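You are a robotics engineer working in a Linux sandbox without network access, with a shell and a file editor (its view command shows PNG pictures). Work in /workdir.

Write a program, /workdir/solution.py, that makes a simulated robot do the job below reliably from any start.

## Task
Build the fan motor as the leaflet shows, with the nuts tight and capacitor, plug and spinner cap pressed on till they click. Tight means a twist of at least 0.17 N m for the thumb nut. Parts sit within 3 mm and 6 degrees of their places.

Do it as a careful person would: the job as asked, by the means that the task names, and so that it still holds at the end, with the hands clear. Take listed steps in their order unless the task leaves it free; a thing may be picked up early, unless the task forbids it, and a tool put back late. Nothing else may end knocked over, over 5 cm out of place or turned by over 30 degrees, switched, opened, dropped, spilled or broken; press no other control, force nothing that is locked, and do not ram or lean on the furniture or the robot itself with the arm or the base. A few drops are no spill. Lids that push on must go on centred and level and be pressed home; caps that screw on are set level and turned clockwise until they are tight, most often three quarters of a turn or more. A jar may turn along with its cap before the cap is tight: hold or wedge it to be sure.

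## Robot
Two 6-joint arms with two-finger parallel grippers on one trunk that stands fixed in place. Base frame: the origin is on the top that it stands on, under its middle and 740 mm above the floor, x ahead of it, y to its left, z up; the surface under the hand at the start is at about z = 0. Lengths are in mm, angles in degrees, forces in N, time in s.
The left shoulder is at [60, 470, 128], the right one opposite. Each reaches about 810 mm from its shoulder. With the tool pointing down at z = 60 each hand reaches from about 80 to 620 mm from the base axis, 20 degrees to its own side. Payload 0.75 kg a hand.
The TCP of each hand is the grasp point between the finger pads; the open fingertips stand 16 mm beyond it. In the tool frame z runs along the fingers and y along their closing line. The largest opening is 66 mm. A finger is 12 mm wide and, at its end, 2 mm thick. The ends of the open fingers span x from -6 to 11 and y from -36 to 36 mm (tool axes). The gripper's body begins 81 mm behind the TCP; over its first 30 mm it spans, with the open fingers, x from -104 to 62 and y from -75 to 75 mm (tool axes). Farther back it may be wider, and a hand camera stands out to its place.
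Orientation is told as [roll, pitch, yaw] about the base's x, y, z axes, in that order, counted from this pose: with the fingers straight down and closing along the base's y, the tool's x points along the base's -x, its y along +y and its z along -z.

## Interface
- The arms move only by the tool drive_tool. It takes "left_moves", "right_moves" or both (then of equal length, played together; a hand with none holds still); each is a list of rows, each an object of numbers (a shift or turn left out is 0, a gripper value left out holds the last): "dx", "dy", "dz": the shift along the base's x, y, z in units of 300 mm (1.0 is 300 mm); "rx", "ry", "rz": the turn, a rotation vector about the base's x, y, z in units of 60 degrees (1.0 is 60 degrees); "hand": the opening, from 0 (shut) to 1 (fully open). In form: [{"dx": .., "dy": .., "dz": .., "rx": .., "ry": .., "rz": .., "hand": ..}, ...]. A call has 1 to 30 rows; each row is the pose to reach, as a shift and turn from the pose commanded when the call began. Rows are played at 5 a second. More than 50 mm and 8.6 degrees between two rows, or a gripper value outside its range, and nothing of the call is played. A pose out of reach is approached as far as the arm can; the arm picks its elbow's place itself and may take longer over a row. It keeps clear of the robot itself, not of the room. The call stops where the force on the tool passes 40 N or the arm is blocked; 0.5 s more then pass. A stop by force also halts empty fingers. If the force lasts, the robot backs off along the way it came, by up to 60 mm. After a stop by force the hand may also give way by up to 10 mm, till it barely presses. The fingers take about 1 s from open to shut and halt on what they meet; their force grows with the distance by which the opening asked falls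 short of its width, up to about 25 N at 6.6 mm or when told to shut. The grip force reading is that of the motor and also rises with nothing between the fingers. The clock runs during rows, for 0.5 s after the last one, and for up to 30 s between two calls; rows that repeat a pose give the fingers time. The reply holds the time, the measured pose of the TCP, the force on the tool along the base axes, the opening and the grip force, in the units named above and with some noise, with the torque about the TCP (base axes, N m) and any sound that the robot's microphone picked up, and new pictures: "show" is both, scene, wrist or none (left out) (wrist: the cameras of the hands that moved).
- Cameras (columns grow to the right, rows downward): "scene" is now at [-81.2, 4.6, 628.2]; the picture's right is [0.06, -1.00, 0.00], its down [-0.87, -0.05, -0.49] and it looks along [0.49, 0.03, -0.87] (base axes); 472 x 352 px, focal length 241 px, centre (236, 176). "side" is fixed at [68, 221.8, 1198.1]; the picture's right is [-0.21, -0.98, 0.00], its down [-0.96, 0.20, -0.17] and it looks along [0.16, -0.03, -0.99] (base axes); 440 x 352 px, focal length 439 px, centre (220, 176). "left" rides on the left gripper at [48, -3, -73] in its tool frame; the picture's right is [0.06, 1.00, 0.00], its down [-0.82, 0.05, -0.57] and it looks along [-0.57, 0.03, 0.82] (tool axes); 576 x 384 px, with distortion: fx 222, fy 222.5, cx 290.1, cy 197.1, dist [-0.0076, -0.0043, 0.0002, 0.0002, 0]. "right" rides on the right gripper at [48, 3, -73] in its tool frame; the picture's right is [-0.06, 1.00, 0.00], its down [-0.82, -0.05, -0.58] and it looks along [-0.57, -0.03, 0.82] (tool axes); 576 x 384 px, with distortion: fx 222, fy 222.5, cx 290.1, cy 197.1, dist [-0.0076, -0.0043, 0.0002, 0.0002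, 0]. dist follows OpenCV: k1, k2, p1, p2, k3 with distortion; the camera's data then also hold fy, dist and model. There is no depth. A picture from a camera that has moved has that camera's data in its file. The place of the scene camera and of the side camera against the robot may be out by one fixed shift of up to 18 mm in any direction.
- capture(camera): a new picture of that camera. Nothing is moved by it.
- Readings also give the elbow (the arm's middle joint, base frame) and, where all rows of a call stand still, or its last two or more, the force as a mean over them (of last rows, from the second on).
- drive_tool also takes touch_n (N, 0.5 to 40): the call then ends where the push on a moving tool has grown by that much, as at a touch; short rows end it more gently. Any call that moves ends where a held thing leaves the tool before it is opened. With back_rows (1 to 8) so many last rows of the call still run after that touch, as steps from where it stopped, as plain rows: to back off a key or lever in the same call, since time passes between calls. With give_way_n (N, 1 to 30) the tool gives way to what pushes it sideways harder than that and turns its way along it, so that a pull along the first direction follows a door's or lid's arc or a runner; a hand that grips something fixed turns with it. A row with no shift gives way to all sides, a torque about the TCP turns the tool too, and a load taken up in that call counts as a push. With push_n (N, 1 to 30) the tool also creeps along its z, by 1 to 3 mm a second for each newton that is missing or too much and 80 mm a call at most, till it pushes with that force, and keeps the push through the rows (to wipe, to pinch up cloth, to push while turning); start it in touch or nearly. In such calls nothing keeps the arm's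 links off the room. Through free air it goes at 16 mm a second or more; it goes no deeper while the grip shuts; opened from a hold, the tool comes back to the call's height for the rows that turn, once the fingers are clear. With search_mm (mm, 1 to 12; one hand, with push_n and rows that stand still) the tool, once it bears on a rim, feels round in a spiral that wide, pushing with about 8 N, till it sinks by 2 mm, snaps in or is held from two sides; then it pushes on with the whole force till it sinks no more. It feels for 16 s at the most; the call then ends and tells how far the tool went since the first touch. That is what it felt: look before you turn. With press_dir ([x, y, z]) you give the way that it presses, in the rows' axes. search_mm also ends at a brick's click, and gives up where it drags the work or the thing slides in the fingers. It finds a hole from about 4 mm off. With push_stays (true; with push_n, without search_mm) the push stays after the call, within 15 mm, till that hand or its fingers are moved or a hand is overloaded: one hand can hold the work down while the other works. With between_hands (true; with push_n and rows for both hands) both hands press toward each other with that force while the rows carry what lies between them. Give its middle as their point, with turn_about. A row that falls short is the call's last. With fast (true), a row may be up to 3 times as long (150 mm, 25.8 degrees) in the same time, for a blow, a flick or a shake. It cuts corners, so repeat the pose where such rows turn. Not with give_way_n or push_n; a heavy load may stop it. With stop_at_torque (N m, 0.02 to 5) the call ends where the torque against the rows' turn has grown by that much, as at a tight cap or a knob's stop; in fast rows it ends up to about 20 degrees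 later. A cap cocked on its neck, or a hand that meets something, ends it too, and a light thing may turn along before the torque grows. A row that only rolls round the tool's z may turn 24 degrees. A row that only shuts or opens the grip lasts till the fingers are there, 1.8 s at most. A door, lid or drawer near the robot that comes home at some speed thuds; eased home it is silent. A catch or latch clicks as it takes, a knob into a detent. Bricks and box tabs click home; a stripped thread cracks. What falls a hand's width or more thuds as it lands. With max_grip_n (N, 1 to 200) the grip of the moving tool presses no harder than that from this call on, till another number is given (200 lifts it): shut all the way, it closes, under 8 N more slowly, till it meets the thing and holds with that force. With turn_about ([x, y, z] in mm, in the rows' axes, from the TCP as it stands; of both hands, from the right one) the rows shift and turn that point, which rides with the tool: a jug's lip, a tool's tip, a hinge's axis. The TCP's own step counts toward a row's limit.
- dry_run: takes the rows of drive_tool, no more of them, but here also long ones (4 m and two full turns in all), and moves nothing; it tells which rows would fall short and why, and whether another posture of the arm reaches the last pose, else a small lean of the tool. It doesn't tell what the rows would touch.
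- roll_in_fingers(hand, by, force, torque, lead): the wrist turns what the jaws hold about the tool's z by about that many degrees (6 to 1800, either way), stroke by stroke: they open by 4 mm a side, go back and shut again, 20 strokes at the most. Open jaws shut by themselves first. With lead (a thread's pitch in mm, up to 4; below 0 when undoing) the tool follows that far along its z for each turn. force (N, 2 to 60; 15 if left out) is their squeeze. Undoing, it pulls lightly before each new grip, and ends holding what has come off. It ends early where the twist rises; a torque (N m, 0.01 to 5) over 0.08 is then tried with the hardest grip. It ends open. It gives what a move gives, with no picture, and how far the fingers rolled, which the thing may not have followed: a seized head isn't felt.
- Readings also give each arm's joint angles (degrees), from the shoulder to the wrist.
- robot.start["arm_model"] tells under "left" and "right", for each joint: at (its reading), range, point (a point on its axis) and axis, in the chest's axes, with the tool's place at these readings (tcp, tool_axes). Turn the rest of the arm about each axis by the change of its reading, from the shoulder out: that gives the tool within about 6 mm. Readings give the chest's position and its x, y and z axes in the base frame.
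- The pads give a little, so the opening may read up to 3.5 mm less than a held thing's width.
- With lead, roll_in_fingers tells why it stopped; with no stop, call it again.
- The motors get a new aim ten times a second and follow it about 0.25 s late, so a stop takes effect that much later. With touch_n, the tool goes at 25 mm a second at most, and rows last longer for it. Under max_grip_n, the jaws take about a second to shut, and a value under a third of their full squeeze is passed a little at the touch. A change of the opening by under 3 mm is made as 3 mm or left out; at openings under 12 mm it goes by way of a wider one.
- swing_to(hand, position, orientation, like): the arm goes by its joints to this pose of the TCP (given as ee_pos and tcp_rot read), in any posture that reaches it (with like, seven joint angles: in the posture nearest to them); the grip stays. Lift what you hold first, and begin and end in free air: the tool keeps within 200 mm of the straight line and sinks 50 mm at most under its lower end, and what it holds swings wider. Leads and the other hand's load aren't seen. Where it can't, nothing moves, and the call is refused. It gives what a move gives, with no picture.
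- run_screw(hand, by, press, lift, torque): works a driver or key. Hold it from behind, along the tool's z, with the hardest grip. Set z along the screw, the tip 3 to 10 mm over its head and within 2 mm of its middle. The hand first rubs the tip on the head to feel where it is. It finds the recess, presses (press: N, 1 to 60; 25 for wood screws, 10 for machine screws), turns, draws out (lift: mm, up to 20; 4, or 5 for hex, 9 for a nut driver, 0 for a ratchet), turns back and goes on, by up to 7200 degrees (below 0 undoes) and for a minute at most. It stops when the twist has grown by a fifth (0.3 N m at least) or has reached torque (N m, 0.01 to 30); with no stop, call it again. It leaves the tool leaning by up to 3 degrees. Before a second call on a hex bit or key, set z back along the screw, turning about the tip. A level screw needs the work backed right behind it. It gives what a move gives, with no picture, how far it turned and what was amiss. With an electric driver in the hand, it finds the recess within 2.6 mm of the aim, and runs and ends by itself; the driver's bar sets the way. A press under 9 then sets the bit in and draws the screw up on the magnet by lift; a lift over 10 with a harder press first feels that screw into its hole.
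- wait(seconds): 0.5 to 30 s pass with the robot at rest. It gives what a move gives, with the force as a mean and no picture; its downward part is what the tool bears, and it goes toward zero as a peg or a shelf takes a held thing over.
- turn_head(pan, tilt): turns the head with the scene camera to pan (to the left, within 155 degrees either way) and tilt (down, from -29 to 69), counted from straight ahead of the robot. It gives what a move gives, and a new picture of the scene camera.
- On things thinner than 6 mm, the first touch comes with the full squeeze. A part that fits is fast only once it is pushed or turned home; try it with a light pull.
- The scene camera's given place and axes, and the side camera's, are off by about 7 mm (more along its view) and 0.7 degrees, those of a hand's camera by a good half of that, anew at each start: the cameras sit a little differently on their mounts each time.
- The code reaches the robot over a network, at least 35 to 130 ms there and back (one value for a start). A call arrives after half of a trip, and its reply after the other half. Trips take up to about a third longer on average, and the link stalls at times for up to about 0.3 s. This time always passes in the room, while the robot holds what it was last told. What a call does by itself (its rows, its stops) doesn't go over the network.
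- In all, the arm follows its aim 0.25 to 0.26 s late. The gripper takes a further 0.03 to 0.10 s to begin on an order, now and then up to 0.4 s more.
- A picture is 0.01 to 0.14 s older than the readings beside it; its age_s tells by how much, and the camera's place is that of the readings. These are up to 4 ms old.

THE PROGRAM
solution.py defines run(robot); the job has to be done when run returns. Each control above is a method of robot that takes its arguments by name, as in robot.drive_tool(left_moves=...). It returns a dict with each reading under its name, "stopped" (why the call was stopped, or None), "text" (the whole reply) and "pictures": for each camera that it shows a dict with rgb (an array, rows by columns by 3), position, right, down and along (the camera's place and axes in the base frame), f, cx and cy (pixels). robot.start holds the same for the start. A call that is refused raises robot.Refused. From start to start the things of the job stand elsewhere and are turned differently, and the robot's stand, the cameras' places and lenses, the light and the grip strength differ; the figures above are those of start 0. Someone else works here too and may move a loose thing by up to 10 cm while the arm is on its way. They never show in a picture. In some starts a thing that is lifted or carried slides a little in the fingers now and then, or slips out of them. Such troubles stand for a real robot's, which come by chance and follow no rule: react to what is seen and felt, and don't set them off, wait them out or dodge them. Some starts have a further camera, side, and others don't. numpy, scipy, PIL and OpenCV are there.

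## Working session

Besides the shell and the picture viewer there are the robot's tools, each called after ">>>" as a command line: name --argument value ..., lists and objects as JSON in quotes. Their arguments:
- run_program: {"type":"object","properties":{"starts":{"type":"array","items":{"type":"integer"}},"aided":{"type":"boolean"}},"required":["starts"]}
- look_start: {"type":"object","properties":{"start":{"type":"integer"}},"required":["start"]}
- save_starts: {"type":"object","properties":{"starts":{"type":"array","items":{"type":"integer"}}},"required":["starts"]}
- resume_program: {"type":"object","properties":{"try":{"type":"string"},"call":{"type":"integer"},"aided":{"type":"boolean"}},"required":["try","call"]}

Start 0 reads:
time_s: 0.0
left_ee_pos: [340.1, 102.3, 258.5]
left_tcp_rot: [0.5, 0.4, -0.1]
left_ft_force: [-0.3, 0.6, -0.2]
left_wrist_torque: [0.0, -0.01, 0.01]
left_finger_gap: 66.1
left_finger_force: 0.0
left_joint angles: [52.7, 23.7, 0.0, 50.9, 0.0, 106.1, 52.6]
left_elbow: [166.0, 330.1, 379.0]
right_ee_pos: [307.2, -176.4, 301.9]
right_tcp_rot: [-0.5, 0.5, 0.1]
right_ft_force: [-0.4, 0.5, -0.8]
right_wrist_torque: [-0.01, 0.0, 0.01]
right_finger_gap: 66.1
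right_finger_force: 0.1
right_joint angles: [49.9, 7.6, 0.0, 66.2, 0.0, 107.0, 49.7]
right_elbow: [122.9, -395.1, 418.1]
chest position: [0.1, 0.1, 127.9]
chest axes: [[1.0, -0.0002, 0.0], [0.0002, 1.0, 0.0], [0.0, 0.0, 1.0]]
head pan, tilt: [3.3, 60.5]
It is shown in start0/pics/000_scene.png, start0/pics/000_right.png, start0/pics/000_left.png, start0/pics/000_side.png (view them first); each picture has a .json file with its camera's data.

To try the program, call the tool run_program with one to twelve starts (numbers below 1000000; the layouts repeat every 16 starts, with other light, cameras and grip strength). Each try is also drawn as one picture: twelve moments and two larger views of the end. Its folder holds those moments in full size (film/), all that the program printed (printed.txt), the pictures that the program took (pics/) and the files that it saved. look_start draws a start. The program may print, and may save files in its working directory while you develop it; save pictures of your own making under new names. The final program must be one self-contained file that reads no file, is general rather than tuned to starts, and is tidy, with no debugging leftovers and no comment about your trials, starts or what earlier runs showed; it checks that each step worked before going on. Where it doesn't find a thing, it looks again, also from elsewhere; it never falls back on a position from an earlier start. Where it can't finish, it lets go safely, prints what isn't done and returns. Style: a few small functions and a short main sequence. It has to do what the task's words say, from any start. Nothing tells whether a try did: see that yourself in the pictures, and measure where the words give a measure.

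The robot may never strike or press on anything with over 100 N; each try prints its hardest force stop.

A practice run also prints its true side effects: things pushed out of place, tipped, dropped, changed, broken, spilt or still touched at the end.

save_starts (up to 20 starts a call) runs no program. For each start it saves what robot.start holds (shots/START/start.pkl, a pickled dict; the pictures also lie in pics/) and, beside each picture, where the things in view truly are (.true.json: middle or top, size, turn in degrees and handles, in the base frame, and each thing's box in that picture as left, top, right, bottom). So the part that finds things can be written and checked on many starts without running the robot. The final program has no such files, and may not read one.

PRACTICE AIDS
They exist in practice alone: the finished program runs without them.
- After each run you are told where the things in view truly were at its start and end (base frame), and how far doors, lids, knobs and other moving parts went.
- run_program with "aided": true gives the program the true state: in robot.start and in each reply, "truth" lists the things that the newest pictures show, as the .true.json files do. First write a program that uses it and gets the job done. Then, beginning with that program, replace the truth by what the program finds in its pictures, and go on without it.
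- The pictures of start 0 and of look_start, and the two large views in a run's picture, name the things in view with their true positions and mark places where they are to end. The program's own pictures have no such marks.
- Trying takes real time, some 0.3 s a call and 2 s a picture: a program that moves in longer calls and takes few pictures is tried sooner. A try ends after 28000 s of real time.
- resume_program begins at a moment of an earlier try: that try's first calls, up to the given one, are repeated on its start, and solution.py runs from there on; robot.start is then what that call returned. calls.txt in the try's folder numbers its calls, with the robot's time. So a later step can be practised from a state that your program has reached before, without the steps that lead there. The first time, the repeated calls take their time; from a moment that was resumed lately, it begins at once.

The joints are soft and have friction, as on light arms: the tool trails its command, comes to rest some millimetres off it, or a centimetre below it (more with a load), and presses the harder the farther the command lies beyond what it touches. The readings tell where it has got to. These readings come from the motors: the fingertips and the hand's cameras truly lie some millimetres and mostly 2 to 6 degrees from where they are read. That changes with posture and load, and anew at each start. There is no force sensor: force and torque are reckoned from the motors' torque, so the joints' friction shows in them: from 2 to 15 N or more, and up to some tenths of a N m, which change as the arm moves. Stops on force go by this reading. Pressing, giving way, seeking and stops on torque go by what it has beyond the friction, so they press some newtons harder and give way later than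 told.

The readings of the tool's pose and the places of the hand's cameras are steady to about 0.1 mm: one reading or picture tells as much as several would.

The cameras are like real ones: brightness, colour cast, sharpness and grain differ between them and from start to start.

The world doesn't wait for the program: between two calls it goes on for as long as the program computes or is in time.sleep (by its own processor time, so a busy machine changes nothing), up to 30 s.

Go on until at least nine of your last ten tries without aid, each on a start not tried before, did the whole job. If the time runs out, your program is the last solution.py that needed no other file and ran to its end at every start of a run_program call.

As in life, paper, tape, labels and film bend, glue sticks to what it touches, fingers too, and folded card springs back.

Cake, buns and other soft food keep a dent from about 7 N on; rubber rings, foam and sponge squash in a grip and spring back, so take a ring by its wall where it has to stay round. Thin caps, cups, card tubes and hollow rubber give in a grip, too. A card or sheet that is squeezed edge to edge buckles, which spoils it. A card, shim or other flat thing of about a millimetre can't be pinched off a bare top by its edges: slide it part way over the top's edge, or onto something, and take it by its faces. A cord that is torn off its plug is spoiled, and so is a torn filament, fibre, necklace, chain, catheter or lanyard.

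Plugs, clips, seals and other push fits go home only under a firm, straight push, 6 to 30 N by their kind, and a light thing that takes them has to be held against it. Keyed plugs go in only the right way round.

```bash
cd /workdir; ls -laR . | head -60; nproc; free -g; python3 -c "import cv2, numpy, scipy; print(cv2.__version__, numpy.__version__, scipy.__version__)"; python3 --version
```

```text
.:
total 16
drwxr-xr-x  4 agent agent 4096 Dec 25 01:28 .
drwxr-xr-x 22 root  root  4096 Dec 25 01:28 ..
drwxr-xr-x  2 agent agent 4096 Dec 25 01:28 pics
drwxr-xr-x  3 agent agent 4096 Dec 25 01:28 start0

./pics:
total 8
drwxr-xr-x 2 agent agent 4096 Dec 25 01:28 .
drwxr-xr-x 4 agent agent 4096 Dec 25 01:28 ..

./start0:
total 12
drwxr-xr-x 3 agent agent 4096 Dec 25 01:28 .
drwxr-xr-x 4 agent agent 4096 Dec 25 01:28 ..
drwxr-xr-x 2 agent agent 4096 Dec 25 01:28 pics

./start0/pics:
total 1116
drwxr-xr-x 2 agent agent   4096 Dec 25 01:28 .
drwxr-xr-x 3 agent agent   4096 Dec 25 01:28 ..
-rw-r--r-- 1 agent agent    270 Jan  1  1970 000_left.json
-rw-r--r-- 1 agent agent 288969 Jan  1  1970 000_left.png
-rw-r--r-- 1 agent agent    275 Jan  1  1970 000_right.json
-rw-r--r-- 1 agent agent 298160 Jan  1  1970 000_right.png
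-rw-r--r-- 1 agent agent    193 Jan  1  1970 000_scene.json
-rw-r--r-- 1 agent agent 272098 Jan  1  1970 000_scene.png
-rw-r--r-- 1 agent agent    196 Jan  1  1970 000_side.json
-rw-r--r-- 1 agent agent 251432 Jan  1  1970 000_side.png
2
               total        used        free      shared  buff/cache   available
Mem:               3           0           3           0           0           3
Swap:              0           0           0
4.12.0 2.3.5 1.16.1
Python 3.13.15
```

View /workdir/start0/pics/000_scene.png

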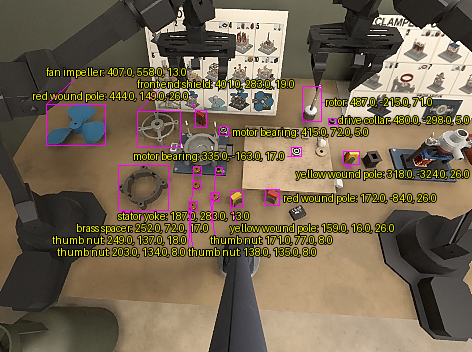

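View /workdir/start0/pics/000_right.png

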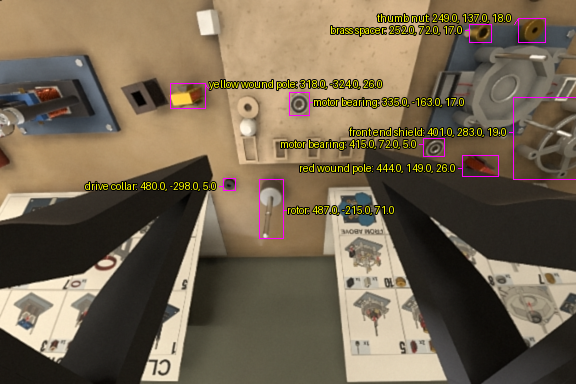

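View /workdir/start0/pics/000_left.png

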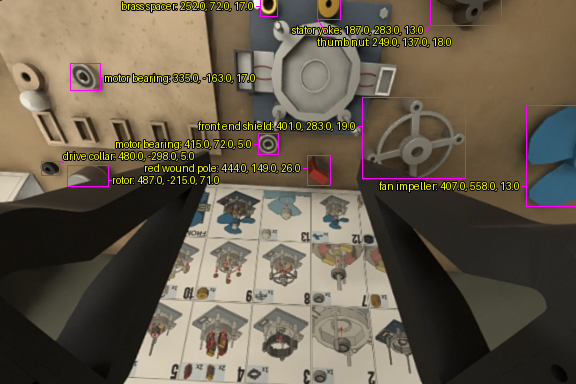

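View /workdir/start0/pics/000_side.png

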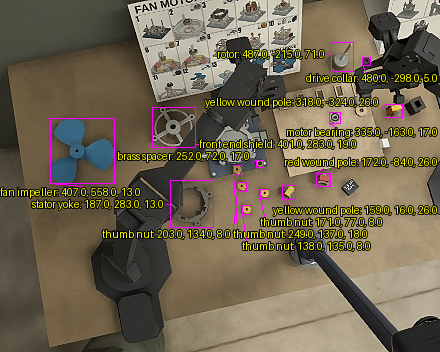

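>>> save_starts --starts '[0,1,2,3,4,5,6,7,8,9,10,11,12,13,14,15]'

```text
shots/0: start.pkl, pics/000_scene.true.json, pics/000_right.true.json, pics/000_left.true.json, pics/000_side.true.json
shots/1: start.pkl, pics/000_scene.true.json, pics/000_right.true.json, pics/000_left.true.json, pics/000_side.true.json
shots/2: start.pkl, pics/000_scene.true.json, pics/000_right.true.json, pics/000_left.true.json, pics/000_side.true.json
start 3: the simulator could not run this start; take another
shots/4: start.pkl, pics/000_scene.true.json, pics/000_right.true.json, pics/000_left.true.json, pics/000_side.true.json
shots/5: start.pkl, pics/000_scene.true.json, pics/000_right.true.json, pics/000_left.true.json, pics/000_side.true.json
shots/6: start.pkl, pics/000_scene.true.json, pics/000_right.true.json, pics/000_left.true.json, pics/000_side.true.json
shots/7: start.pkl, pics/000_scene.true.json, pics/000_right.true.json, pics/000_left.true.json, pics/000_side.true.json
shots/8: start.pkl, pics/000_scene.true.json, pics/000_right.true.json, pics/000_left.true.json, pics/000_side.true.json
shots/9: start.pkl, pics/000_scene.true.json, pics/000_right.true.json, pics/000_left.true.json, pics/000_side.true.json
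shots/10: start.pkl, pics/000_scene.true.json, pics/000_right.true.json, pics/000_left.true.json, pics/000_side.true.json
shots/11: start.pkl, pics/000_scene.true.json, pics/000_right.true.json, pics/000_left.true.json, pics/000_side.true.json
shots/12: start.pkl, pics/000_scene.true.json, pics/000_right.true.json, pics/000_left.true.json, pics/000_side.true.json
shots/13: start.pkl, pics/000_scene.true.json, pics/000_right.true.json, pics/000_left.true.json, pics/000_side.true.json
shots/14: start.pkl, pics/000_scene.true.json, pics/000_right.true.json, pics/000_left.true.json, pics/000_side.true.json
shots/15: start.pkl, pics/000_scene.true.json, pics/000_right.true.json, pics/000_left.true.json, pics/000_side.true.json
```

```bash
cd /workdir; cat start0/pics/*.json; ls -R shots | head -40; pip list 2>/dev/null; which gcc g++ cc
```

```text
{"position": [293.1, 98.6, 331.7], "right": [-0.0578, 0.9983, 0.0105], "down": [0.821, 0.0416, 0.5694], "along": [0.568, 0.0415, -0.822], "f": 222.0, "cx": 290.1, "cy": 197.1, "fy": 222.5, "dist": [-0.0076, -0.0043, 0.0002, 0.0002, 0], "model": "radial", "age_s": 0.094}{"position": [260.8, -172.8, 375.8], "right": [0.0576, 0.9983, -0.009], "down": [0.8214, -0.0422, 0.5689], "along": [0.5676, -0.0401, -0.8224], "f": 222.0, "cx": 290.1, "cy": 197.1, "fy": 222.5, "dist": [-0.0076, -0.0043, 0.0002, 0.0002, 0], "model": "radial", "age_s": 0.12}{"position": [-81.2, 4.6, 628.2], "right": [0.0578, -0.9983, 0.0], "down": [-0.8688, -0.0503, -0.4926], "along": [0.4918, 0.0285, -0.8702], "f": 240.6, "cx": 236.0, "cy": 176.0, "age_s": 0.096}{"position": [68.0, 221.8, 1198.1], "right": [-0.2063, -0.9785, 0.0], "down": [-0.9646, 0.2034, -0.1679], "along": [0.1643, -0.0346, -0.9858], "f": 438.9, "cx": 220.0, "cy": 176.0, "age_s": 0.119}shots:
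0
1
10
11
12
13
14
15
2
4
5
6
7
8
9

shots/0:
pics
start.pkl

shots/0/pics:
000_left.json
000_left.png
000_left.true.json
000_right.json
000_right.png
000_right.true.json
000_scene.json
000_scene.png
000_scene.true.json
000_side.json
000_side.png
000_side.true.json

shots/1:
pics
start.pkl

shots/1/pics:which: no gcc in (/usr/local/sbin:/usr/local/bin:/usr/sbin:/usr/bin:/sbin:/bin)
which: no g++ in (/usr/local/sbin:/usr/local/bin:/usr/sbin:/usr/bin:/sbin:/bin)
which: no cc in (/usr/local/sbin:/usr/local/bin:/usr/sbin:/usr/bin:/sbin:/bin)
```

```bash
cd /workdir; cat shots/0/pics/000_scene.true.json; echo; python3 -c "
import pickle,numpy as np
s=pickle.load(open('shots/0/start.pkl','rb'))
for k,v in s.items():
    if k=='pictures':
        for c,p in v.items(): print(c,{a:(b.shape if a=='rgb' else b) for a,b in p.items()})
    else: print(k,':',v)
"; python3 -c "
import pkgutil
print([m.name for m in pkgutil.iter_modules() if 'site-packages' in str(m.module_finder)])"; lscpu | head -40
```

```text
{"time_s": 0.0, "things": [{"name": "motor bearing", "centre": [335.0, -163.0, 17.0], "size": [30.0, 30.0, 9.0], "yaw": -141.0, "tilt": 0, "foot_top_z": [12.0, 21.0], "box": [291, 147, 301, 156]}, {"name": "stator yoke", "centre": [187.0, 283.0, 13.0], "size": [104.0, 104.0, 26.0], "yaw": 146.0, "tilt": 0, "foot_top_z": [0.0, 26.0], "box": [118, 165, 168, 210]}, {"name": "red wound pole", "centre": [444.0, 149.0, 26.0], "size": [28.0, 28.0, 51.0], "yaw": -32.0, "tilt": 0, "foot_top_z": [0.0, 51.0], "box": [195, 110, 206, 127]}, {"name": "yellow wound pole", "centre": [318.0, -324.0, 26.0], "size": [28.0, 28.0, 51.0], "yaw": -176.0, "tilt": 0, "foot_top_z": [0.0, 51.0], "box": [343, 151, 359, 164]}, {"name": "red wound pole", "centre": [172.0, -84.0, 26.0], "size": [28.0, 28.0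, 51.0], "yaw": -23.0, "tilt": 0, "foot_top_z": [0.0, 51.0], "box": [265, 189, 279, 205]}, {"name": "yellow wound pole", "centre": [159.0, 16.0, 26.0], "size": [28.0, 28.0, 51.0], "yaw": 40.0, "tilt": 0, "foot_top_z": [0.0, 51.0], "box": [230, 191, 242, 207]}, {"name": "rotor", "centre": [487.0, -215.0, 71.0], "size": [42.0, 42.0, 142.0], "yaw": 118.0, "tilt": 0, "foot_top_z": [0.0, 142.0], "box": [302, 86, 321, 121]}, {"name": "brass spacer", "centre": [252.0, 72.0, 17.0], "size": [18.0, 18.0, 14.0], "yaw": 73.0, "tilt": 0, "foot_top_z": [10.0, 24.0], "box": [215, 167, 222, 174]}, {"name": "motor bearing", "centre": [415.0, 72.0, 5.0], "size": [30.0, 30.0, 9.0], "yaw": 11.0, "tilt": 0, "foot_top_z": [0.0, 9.0], "box": [219, 126, 228, 135]}, {"name": "front end shield", "centre": [401.0, 283.0, 19.0], "size": [105.0, 105.0, 39.0], "yaw": 63.0, "tilt": 0, "foot_top_z": [0.0, 39.0], "box": [137, 111, 180, 147]}, {"name": "drive collar", "centre": [480.0, -298.0, 5.0], "size": [22.0, 22.0, 10.0], "yaw": -21.0, "tilt": 0, "foot_top_z": [0.0, 10.0], "box": [328, 118, 336, 124]}, {"name": "fan impeller", "centre": [407.0, 558.0, 13.0], "size": [175.0, 187.0, 26.0], "yaw": 11.0, "tilt": 0, "foot_top_z": [0.0, 26.0], "box": [46, 104, 105, 145]}, {"name": "thumb nut", "centre": [171.0, 77.0, 8.0], "size": [23.0, 23.0, 15.0], "yaw": 36.0, "tilt": 0, "foot_top_z": [0.0, 15.0], "box": [210, 192, 219, 201]}, {"name": "thumb nut", "centre": [249.0, 137.0, 18.0], "size": [23.0, 23.0, 15.0], "yaw": 157.0, "tilt": 0, "foot_top_z": [10.0, 25.0], "box": [193, 166, 201, 174]}, {"name": "thumb nut", "centre": [138.0, 135.0, 8.0], "size": [23.0, 23.0, 15.0], "yaw": -25.0, "tilt": 0, "foot_top_z": [0.0, 15.0], "box": [188, 201, 197, 210]}, {"name": "thumb nut", "centre": [203.0, 134.0, 8.0], "size":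 [23.0, 23.0, 15.0], "yaw": 96.0, "tilt": 0, "foot_top_z": [0.0, 15.0], "box": [192, 181, 200, 189]}]}
stopped : None
text : time_s: 0.0
left_ee_pos: [340.1, 102.3, 258.5]
left_tcp_rot: [0.5, 0.4, -0.1]
left_ft_force: [-0.3, 0.6, -0.2]
left_wrist_torque: [0.0, -0.01, 0.01]
left_finger_gap: 66.1
left_finger_force: 0.0
left_joint angles: [52.7, 23.7, 0.0, 50.9, 0.0, 106.1, 52.6]
left_elbow: [166.0, 330.1, 379.0]
right_ee_pos: [307.2, -176.4, 301.9]
right_tcp_rot: [-0.5, 0.5, 0.1]
right_ft_force: [-0.4, 0.5, -0.8]
right_wrist_torque: [-0.01, 0.0, 0.01]
right_finger_gap: 66.1
right_finger_force: 0.1
right_joint angles: [49.9, 7.6, 0.0, 66.2, 0.0, 107.0, 49.7]
right_elbow: [122.9, -395.1, 418.1]
chest position: [0.1, 0.1, 127.9]
chest axes: [[1.0, -0.0002, 0.0], [0.0002, 1.0, 0.0], [0.0, 0.0, 1.0]]
head pan, tilt: [3.3, 60.5]
time_s : 0.0
left_ee_pos : [340.1, 102.3, 258.5]
left_tcp_rot : [0.5, 0.4, -0.1]
left_ft_force : [-0.3, 0.6, -0.2]
left_wrist_torque : [0.0, -0.01, 0.01]
left_finger_gap : 66.1
left_finger_force : 0.0
left_joint angles : [52.7, 23.7, 0.0, 50.9, 0.0, 106.1, 52.6]
left_elbow : [166.0, 330.1, 379.0]
right_ee_pos : [307.2, -176.4, 301.9]
right_tcp_rot : [-0.5, 0.5, 0.1]
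right_ft_force : [-0.4, 0.5, -0.8]
right_wrist_torque : [-0.01, 0.0, 0.01]
right_finger_gap : 66.1
right_finger_force : 0.1
right_joint angles : [49.9, 7.6, 0.0, 66.2, 0.0, 107.0, 49.7]
right_elbow : [122.9, -395.1, 418.1]
chest position : [0.1, 0.1, 127.9]
chest axes : [[1.0, -0.0002, 0.0], [0.0002, 1.0, 0.0], [0.0, 0.0, 1.0]]
head pan, tilt : [3.3, 60.5]
scene {'position': array([-81.2,   4.6, 628.2]), 'right': array([ 0.0578, -0.9983,  0.    ]), 'down': array([-0.8688, -0.0503, -0.4926]), 'along': array([ 0.4918,  0.0285, -0.8702]), 'f': 240.6, 'cx': 236.0, 'cy': 176.0, 'age_s': 0.096, 'rgb': (352, 472, 3)}
right {'position': array([ 260.8, -172.8,  375.8]), 'right': array([ 0.0576,  0.9983, -0.009 ]), 'down': array([ 0.8214, -0.0422,  0.5689]), 'along': array([ 0.5676, -0.0401, -0.8224]), 'f': 222.0, 'cx': 290.1, 'cy': 197.1, 'fy': 222.5, 'dist': array([-0.0076, -0.0043,  0.0002,  0.0002,  0.    ]), 'model': 'radial', 'age_s': 0.12, 'rgb': (384, 576, 3)}
left {'position': array([293.1,  98.6, 331.7]), 'right': array([-0.0578,  0.9983,  0.0105]), 'down': array([0.821 , 0.0416, 0.5694]), 'along': array([ 0.568 ,  0.0415, -0.822 ]), 'f': 222.0, 'cx': 290.1, 'cy': 197.1, 'fy': 222.5, 'dist': array([-0.0076, -0.0043,  0.0002,  0.0002,  0.    ]), 'model': 'radial', 'age_s': 0.094, 'rgb': (384, 576, 3)}
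side {'position': array([  68. ,  221.8, 1198.1]), 'right': array([-0.2063, -0.9785,  0.    ]), 'down': array([-0.9646,  0.2034, -0.1679]), 'along': array([ 0.1643, -0.0346, -0.9858]), 'f': 438.9, 'cx': 220.0, 'cy': 176.0, 'age_s': 0.119, 'rgb': (352, 440, 3)}
arm_model : {'left': {'at': [52.72, 23.74, 0.0, 50.9, 0.04, 106.07, 52.57], 'range': [[-175.0, 175.0], [-104.0, 70.0], [0.0, 0.0], [2.0, 178.0], [-175.0, 175.0], [-105.0, 126.0], [-175.0, 175.0]], 'point': [[60.0, 470.0, -48.0], [60.0, 470.0, 0.0], [60.0, 470.0, 0.0], [166.2, 330.5, 250.7], [283.0, 177.1, 303.6], [341.4, 100.3, 330.1], [340.6, 101.3, 225.4]], 'axis': [[0.0, 0.0, -1.0], [0.7956, 0.6058, 0.0], [0.0, 0.0, 0.0], [0.7956, 0.6058, 0.0], [-0.5842, 0.7672, -0.2647], [0.7958, 0.6056, -0.0007], [0.0081, -0.0095, 0.9999]], 'slides': [False, False, False, False, False, False, False], 'tcp': [339.9, 102.2, 130.4], 'tool_axes': [[-1.0, 0.0019, 0.0073], [0.002, 1.0, 0.0095], [-0.0073, 0.0095, -0.9999]]}, 'right': {'at': [49.86, 7.56, 0.0, 66.18, 0.05, 106.99, 49.72], 'range': [[-175.0, 175.0], [-104.0, 70.0], [0.0, 0.0], [2.0, 178.0], [-175.0, 175.0], [-105.0, 126.0], [-175.0, 175.0]], 'point': [[60.0, -470.0, -48.0], [60.0, -470.0, 0.0], [60.0, -470.0, 0.0], [123.5, -394.7, 289.6], [247.3, -247.9, 345.6], [309.1, -174.5, 373.6], [308.2, -175.5, 268.9]], 'axis': [[0.0, 0.0, 1.0], [-0.7645, 0.6446, 0.0], [0.0, 0.0, 0.0], [-0.7645, 0.6446, 0.0], [0.6188, 0.7339, 0.2801], [-0.7646, 0.6445, 0.0008], [-0.0088, -0.0092, -0.9999]], 'slides': [False, False, False, False, False, False, False], 'tcp': [307.5, -176.4, 173.9], 'tool_axes': [[-1.0, -0.0019, 0.008], [-0.002, 1.0, -0.0091], [-0.008, -0.0092, -0.9999]]}}
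['OpenGL', 'PIL', 'absl', 'etils', 'fsspec', 'glfw', 'importlib_resources', 'mujoco', 'numpy', 'scipy', 'typing_extensions', 'zipp']bash: lscpu: command not found
```

```bash
cd /workdir; mkdir -p tools view; cat > tools/mont.py <<'E'
import sys, cv2, numpy as np
def mont(files, out, cols=2, scale=1.0, crop=None, labels=None):
    ims=[]
    for i,f in enumerate(files):
        im=cv2.imread(f) if isinstance(f,str) else f.copy()
        if im is None: im=np.zeros((352,472,3),np.uint8)
        if crop: im=im[crop[1]:crop[3],crop[0]:crop[2]]
        if scale!=1: im=cv2.resize(im,None,fx=scale,fy=scale,interpolation=cv2.INTER_CUBIC if scale>1 else cv2.INTER_AREA)
        im=np.ascontiguousarray(im)
        lab=labels[i] if labels else (f[-28:] if isinstance(f,str) else '')
        cv2.putText(im,lab,(3,12),cv2.FONT_HERSHEY_SIMPLEX,0.42,(0,255,0),1)
        ims.append(im)
    h=max(i.shape[0] for i in ims); w=max(i.shape[1] for i in ims)
    rows=(len(ims)+cols-1)//cols
    M=np.zeros((rows*h,cols*w,3),np.uint8)
    for k,im in enumerate(ims):
        r,c=divmod(k,cols); M[r*h:r*h+im.shape[0],c*w:c*w+im.shape[1]]=im
    cv2.imwrite(out,M)
if __name__=='__main__':
    import argparse
    a=argparse.ArgumentParser(); a.add_argument('files',nargs='+'); a.add_argument('-o',default='view/m.png'); a.add_argument('-c',type=int,default=2); a.add_argument('-s',type=float,default=1); a.add_argument('--crop',type=int,nargs=4)
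    a=a.parse_args(); mont(a.files,a.o,a.c,a.s,a.crop)
E
python3 tools/mont.py shots/0/pics/000_scene.png -c 1 -s 3.5 --crop 0 0 472 260 -o view/a.png
python3 tools/mont.py shots/{1,2,4,5,6,7}/pics/000_scene.png -c 2 -s 2 --crop 0 0 472 260 -o view/b.png
python3 tools/mont.py shots/{8,9,10,11,12,13,14,15}/pics/000_scene.png -c 2 -s 1.8 --crop 0 0 472 260 -o view/c.png
```

```text
(no output)
```

View /workdir/view/a.png

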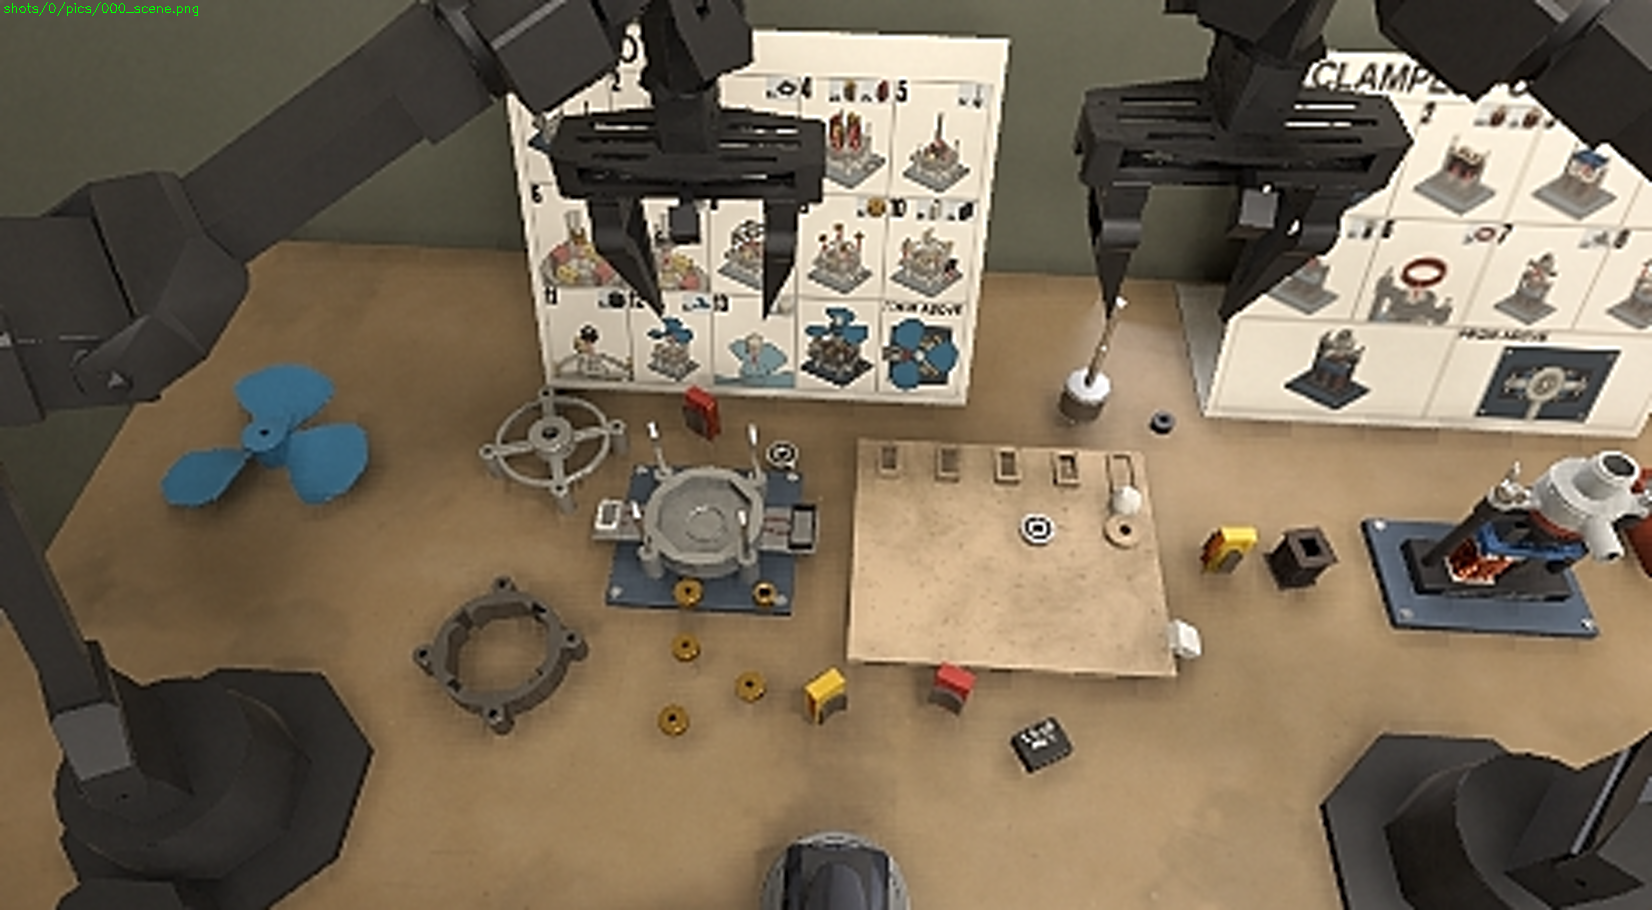

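View /workdir/view/b.png

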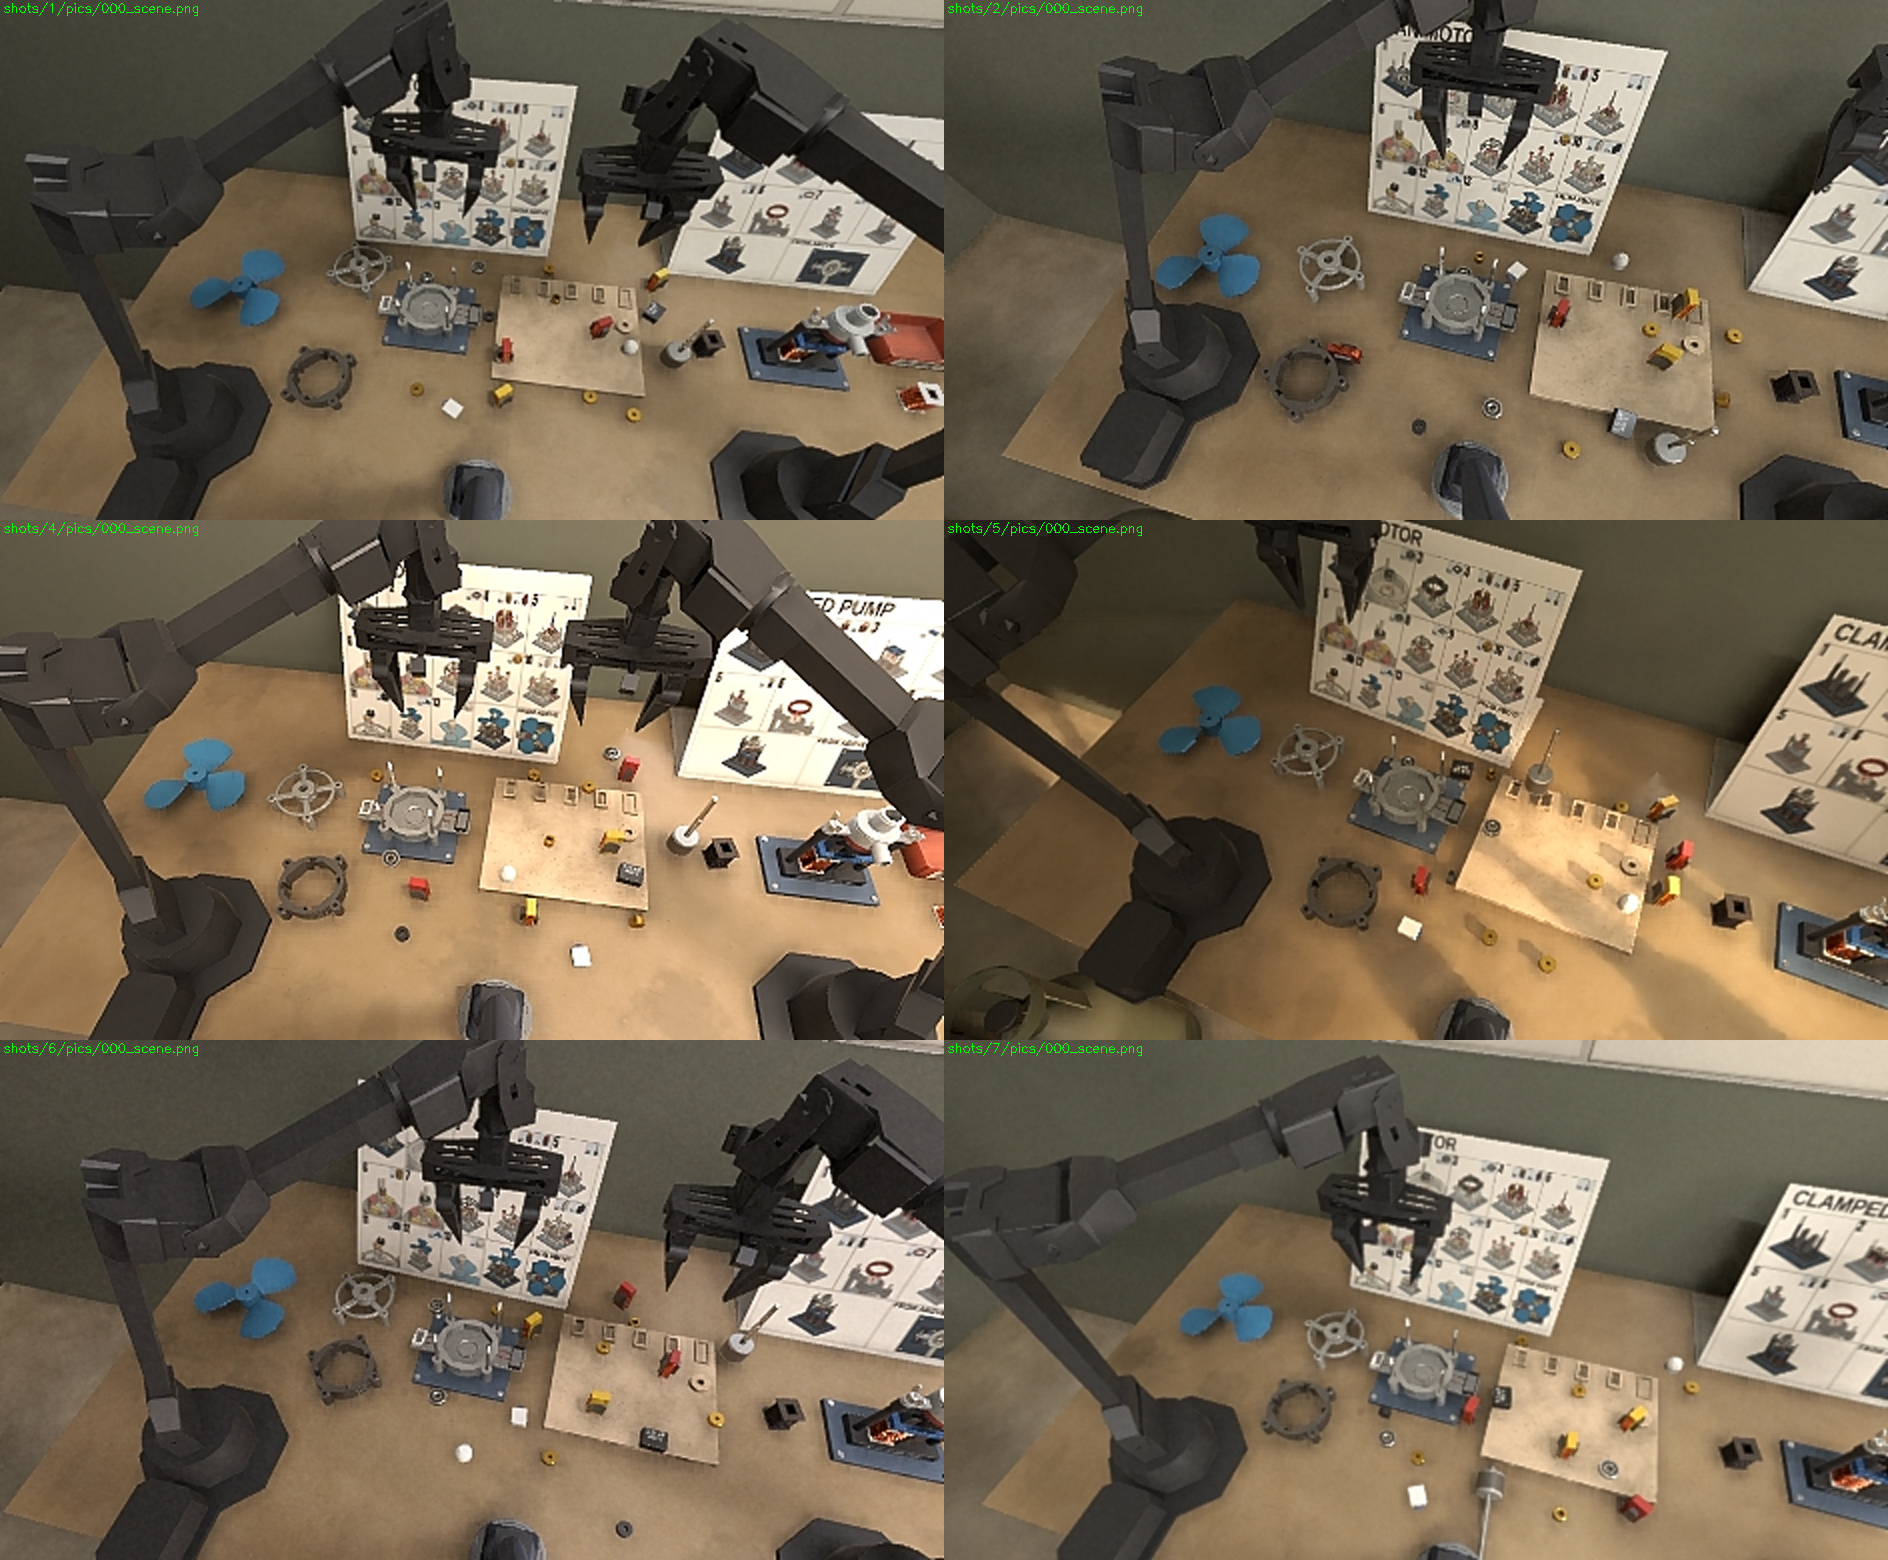

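View /workdir/view/c.png

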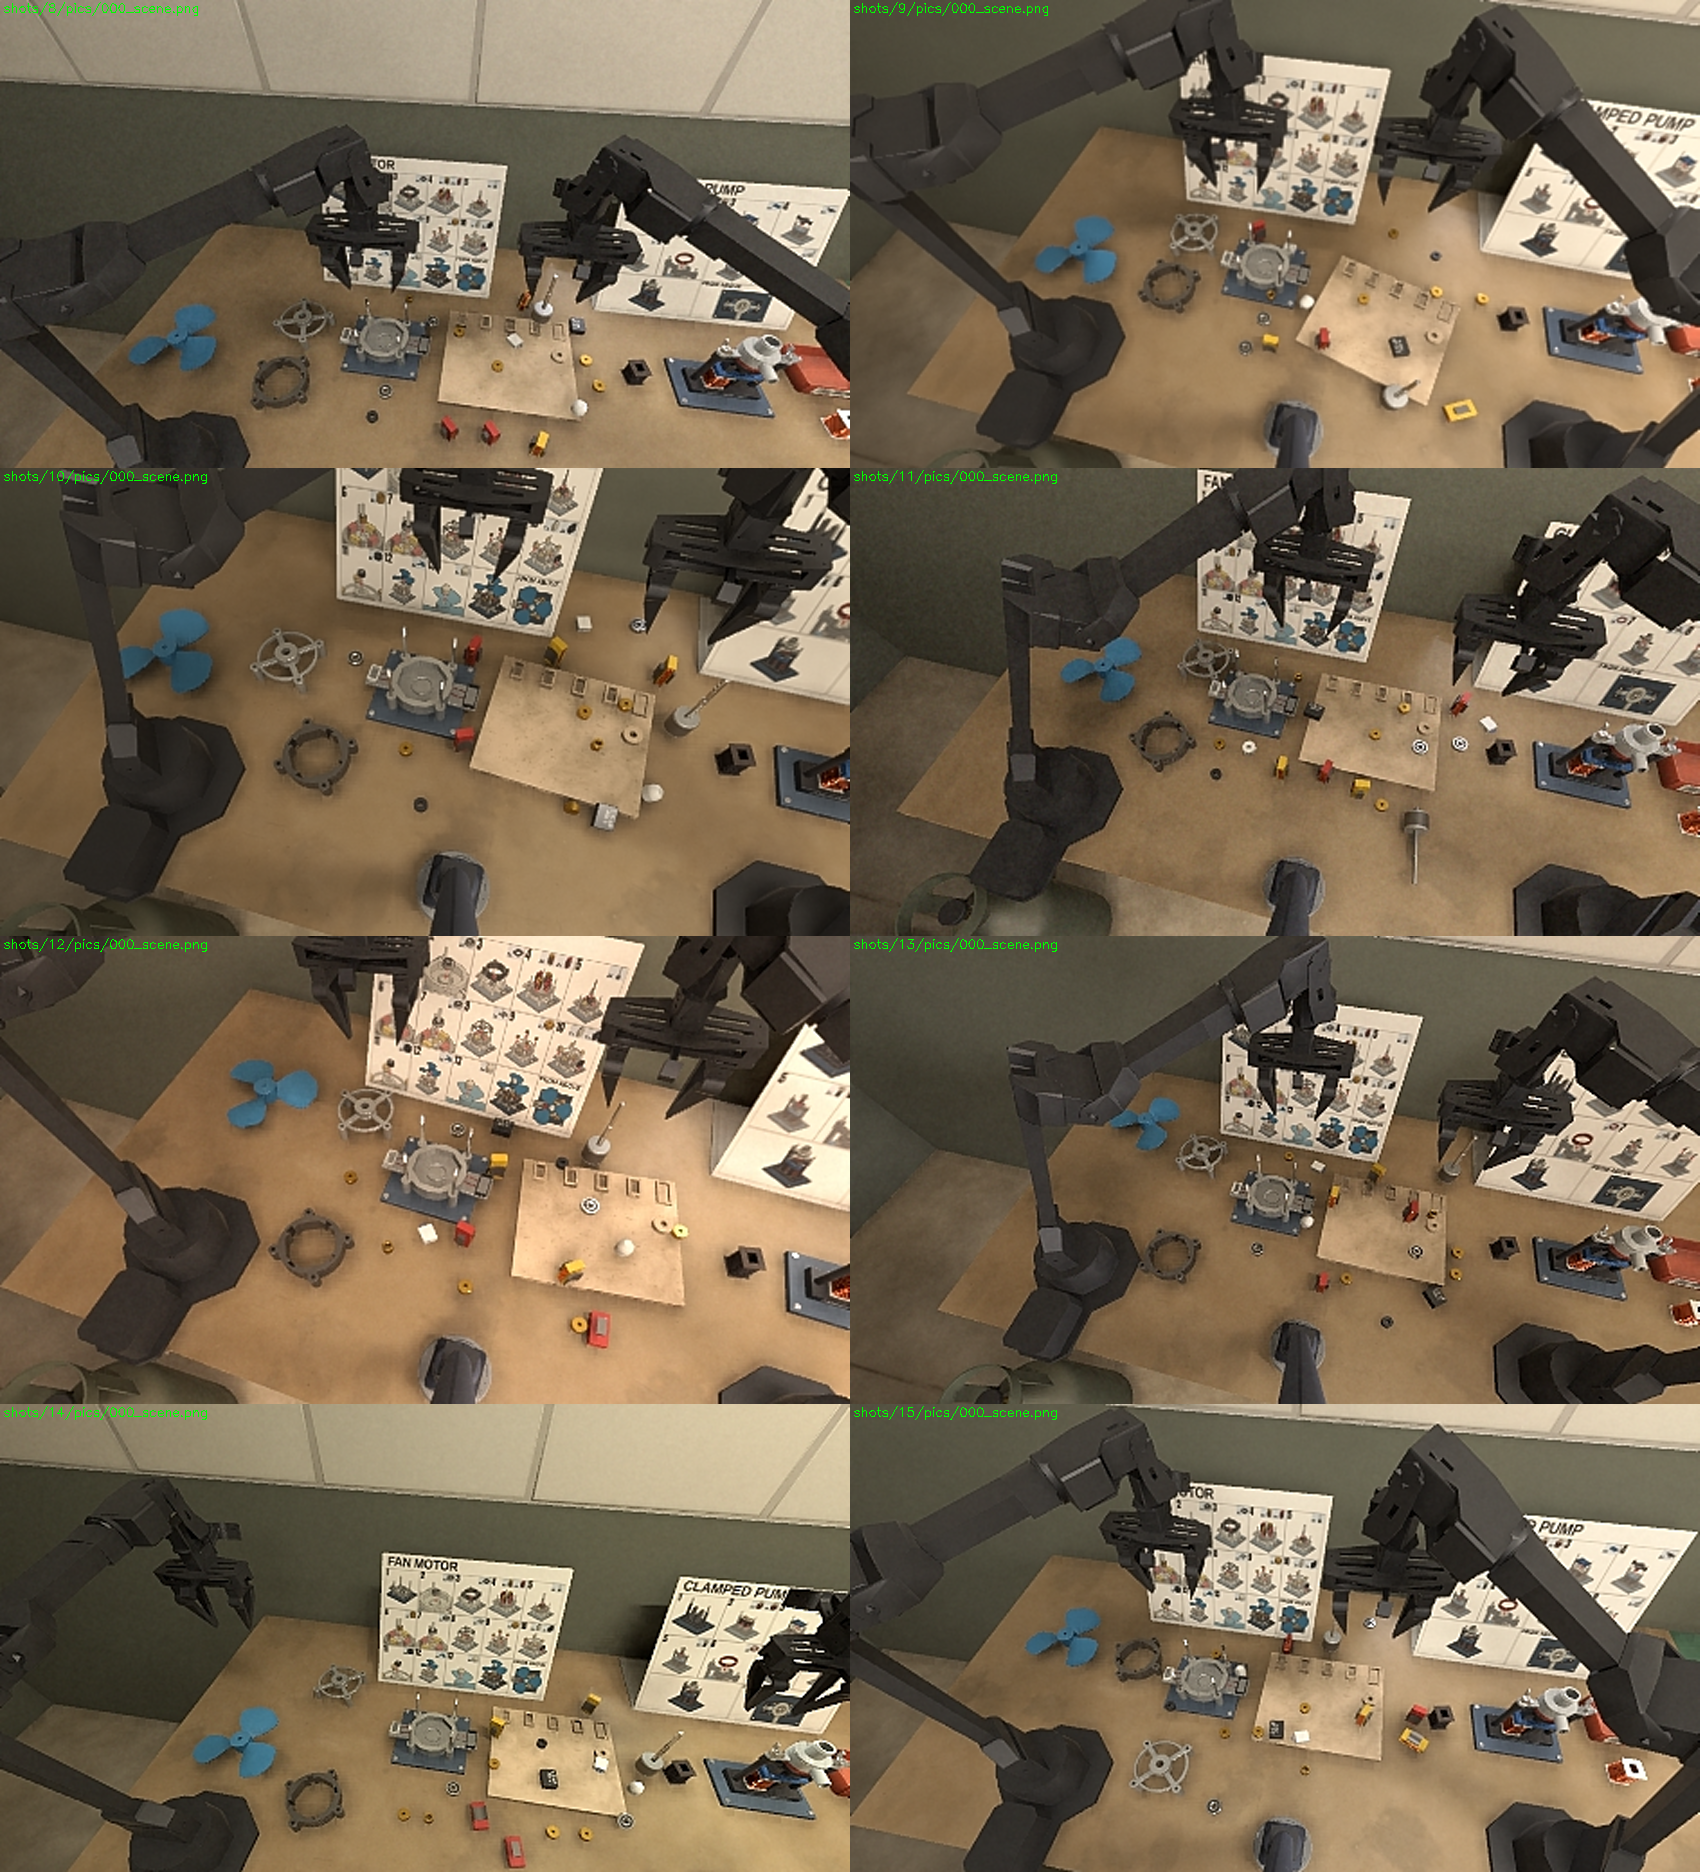

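```bash
cd /workdir; python3 - <<'E'
import json,glob
from collections import defaultdict
for s in [0,1,2,4,5,6,7,8,9,10,11,12,13,14,15]:
    T={}
    for f in glob.glob(f'shots/{s}/pics/*.true.json'):
        for t in json.load(open(f))['things']:
            T[(t['name'],tuple(t['centre']))]=t
    print('start',s,len(T), ' | '.join(f"{t['name'].split()[0][:3]+t['name'].split()[-1][:3]} {[int(c) for c in t['centre']]} t{t['tilt']}" for k,t in sorted(T.items()) if t['tilt'] or t['name'] in('rotor','fan impeller','stator yoke','front end shield')))
names=set(); keys=set()
for f in glob.glob('shots/*/pics/*.true.json'):
    for t in json.load(open(f))['things']:
        names.add((t['name'],tuple(t['size']))); keys|=set(t)
print(sorted(names),keys)
E
```

```text
start 0 16 fanimp [407, 558, 13] t0 | froshi [401, 283, 19] t0 | rotrot [487, -215, 71] t0 | stayok [187, 283, 13] t0
start 1 16 fanimp [341, 508, 13] t0 | froshi [401, 288, 19] t0 | motbea [407, 155, 10] t21 | rotrot [280, -322, 71] t0 | stayok [159, 297, 13] t0
start 2 16 fanimp [247, 515, 13] t0 | froshi [287, 313, 19] t0 | redpol [138, 231, 14] t90 | rotrot [114, -253, 71] t0 | stayok [80, 277, 13] t0 | thunut [221, -343, 10] t50
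start 4 16 fanimp [349, 593, 13] t0 | froshi [338, 385, 19] t0 | motbea [235, 204, 11] t28 | rotrot [328, -276, 71] t0 | stayok [163, 317, 13] t0 | thunut [179, -201, 11] t90
start 5 16 fancap [419, 170, 8] t90 | fanimp [332, 623, 13] t0 | froshi [334, 429, 19] t0 | rotrot [424, 39, 83] t0 | stayok [122, 252, 13] t0
start 6 16 fanimp [357, 550, 13] t0 | froshi [386, 341, 19] t0 | rotrot [426, -319, 71] t0 | stayok [236, 325, 13] t0
start 7 16 dricol [228, 172, 11] t90 | fanimp [351, 557, 13] t0 | froshi [351, 312, 19] t0 | rotrot [110, -28, 21] t90 | stayok [189, 313, 13] t0
start 8 16 fanimp [309, 621, 13] t0 | froshi [397, 374, 19] t0 | motbea [446, 87, 10] t21 | rotrot [483, -155, 83] t0 | stayok [246, 366, 13] t0 | yelpol [539, -125, 14] t90
start 9 16 fanimp [265, 537, 13] t0 | froshi [371, 311, 19] t0 | rotrot [98, -164, 71] t0 | stayok [231, 319, 13] t0 | yelpol [107, -286, 14] t90
start 10 16 fanimp [288, 594, 13] t0 | froshi [315, 374, 19] t0 | rotrot [360, -300, 71] t0 | stayok [149, 260, 13] t0 | thunut [172, -150, 11] t90
start 11 16 fanimp [381, 532, 13] t0 | froshi [443, 313, 19] t0 | rotrot [131, -191, 21] t90 | stayok [221, 330, 13] t0
start 12 16 fanimp [411, 524, 13] t0 | froshi [409, 302, 19] t0 | redpol [134, -186, 14] t90 | rotrot [457, -126, 71] t0 | stayok [119, 278, 13] t0
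start 13 16 fanimp [480, 534, 13] t0 | froshi [403, 333, 19] t0 | rotrot [493, -267, 71] t0 | stayok [123, 304, 13] t0
start 14 16 fancap [303, -170, 20] t90 | fanimp [296, 492, 13] t0 | froshi [486, 333, 19] t0 | motbea [242, -313, 12] t35 | redpol [147, -104, 14] t90 | redpol [203, -36, 14] t90 | rotrot [370, -376, 71] t0 | stayok [181, 287, 13] t0
start 15 16 fanimp [386, 619, 13] t0 | froshi [106, 258, 19] t0 | redpol [462, 64, 14] t90 | rotrot [481, -39, 71] t0 | stayok [358, 409, 13] t0 | yelpol [255, -235, 14] t90
[('brass spacer', (18.0, 18.0, 14.0)), ('drive collar', (22.0, 22.0, 10.0)), ('fan capacitor', (16.0, 38.0, 30.0)), ('fan impeller', (175.0, 187.0, 26.0)), ('front end shield', (105.0, 105.0, 39.0)), ('motor bearing', (30.0, 30.0, 9.0)), ('red wound pole', (28.0, 28.0, 51.0)), ('rotor', (42.0, 42.0, 142.0)), ('stator yoke', (104.0, 104.0, 26.0)), ('thumb nut', (23.0, 23.0, 15.0)), ('yellow wound pole', (28.0, 28.0, 51.0))] {'name', 'yaw', 'centre', 'size', 'tilt', 'foot_top_z', 'box'}
```

```bash
cd /workdir; python3 - <<'E'
import pickle,numpy as np
s=pickle.load(open('shots/0/start.pkl','rb'))
def ray(p,u,v):
    d=p['along']+p['right']*(u-p['cx'])/p['f']+p['down']*(v-p['cy'])/p['f']; return p['position'],d/np.linalg.norm(d)
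def onz(p,u,v,z=0):
    o,d=ray(p,u,v); return o+d*(z-o[2])/d[2]
p=s['pictures']['scene']
print(onz(p,157,111),onz(p,276,115))
def tri(rs):
    A=sum(np.eye(3)-np.outer(d,d) for o,d in rs); b=sum((np.eye(3)-np.outer(d,d))@o for o,d in rs); return np.linalg.solve(A,b)
q=s['pictures']['side']
print(onz(q,159,104))
o,d=ray(p,288,11)
for t in range(600,850,25): print((o+d*t).round())
for u,v in [(173,174),(226,175),(229,133),(180,133),(201,148)]: print(onz(p,u,v,10))
for u,v in [(242,188),(336,192),(326,129),(245,125)]: print(onz(p,u,v,12))
E
python3 tools/mont.py shots/0/pics/000_left.png shots/0/pics/000_right.png -c 1 -s 2 -o view/a.png
```

```text
[521.78629755 319.82193297   0.        ] [ 527.08203897 -100.51926354    0.        ]
[507.11684649 306.85559613   0.        ]
[455. -70. 369.]
[477. -73. 358.]
[499. -76. 347.]
[522. -79. 336.]
[544. -82. 326.]
[566. -85. 315.]
[589. -88. 304.]
[611. -92. 293.]
[633. -95. 282.]
[656. -98. 272.]
[264.18426147 211.82056529  10.        ]
[269.86493708  54.58932044  10.        ]
[428.89882025  57.18672494  10.        ]
[419.59502265 217.87844023  10.        ]
[363.318632   141.16976791  10.        ]
[228.63919151   5.35478885  12.        ]
[ 231.38261033 -261.38555234   12.        ]
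[ 462.68043544 -262.19289491   12.        ]
[464.46149111   6.06385004  12.        ]
```

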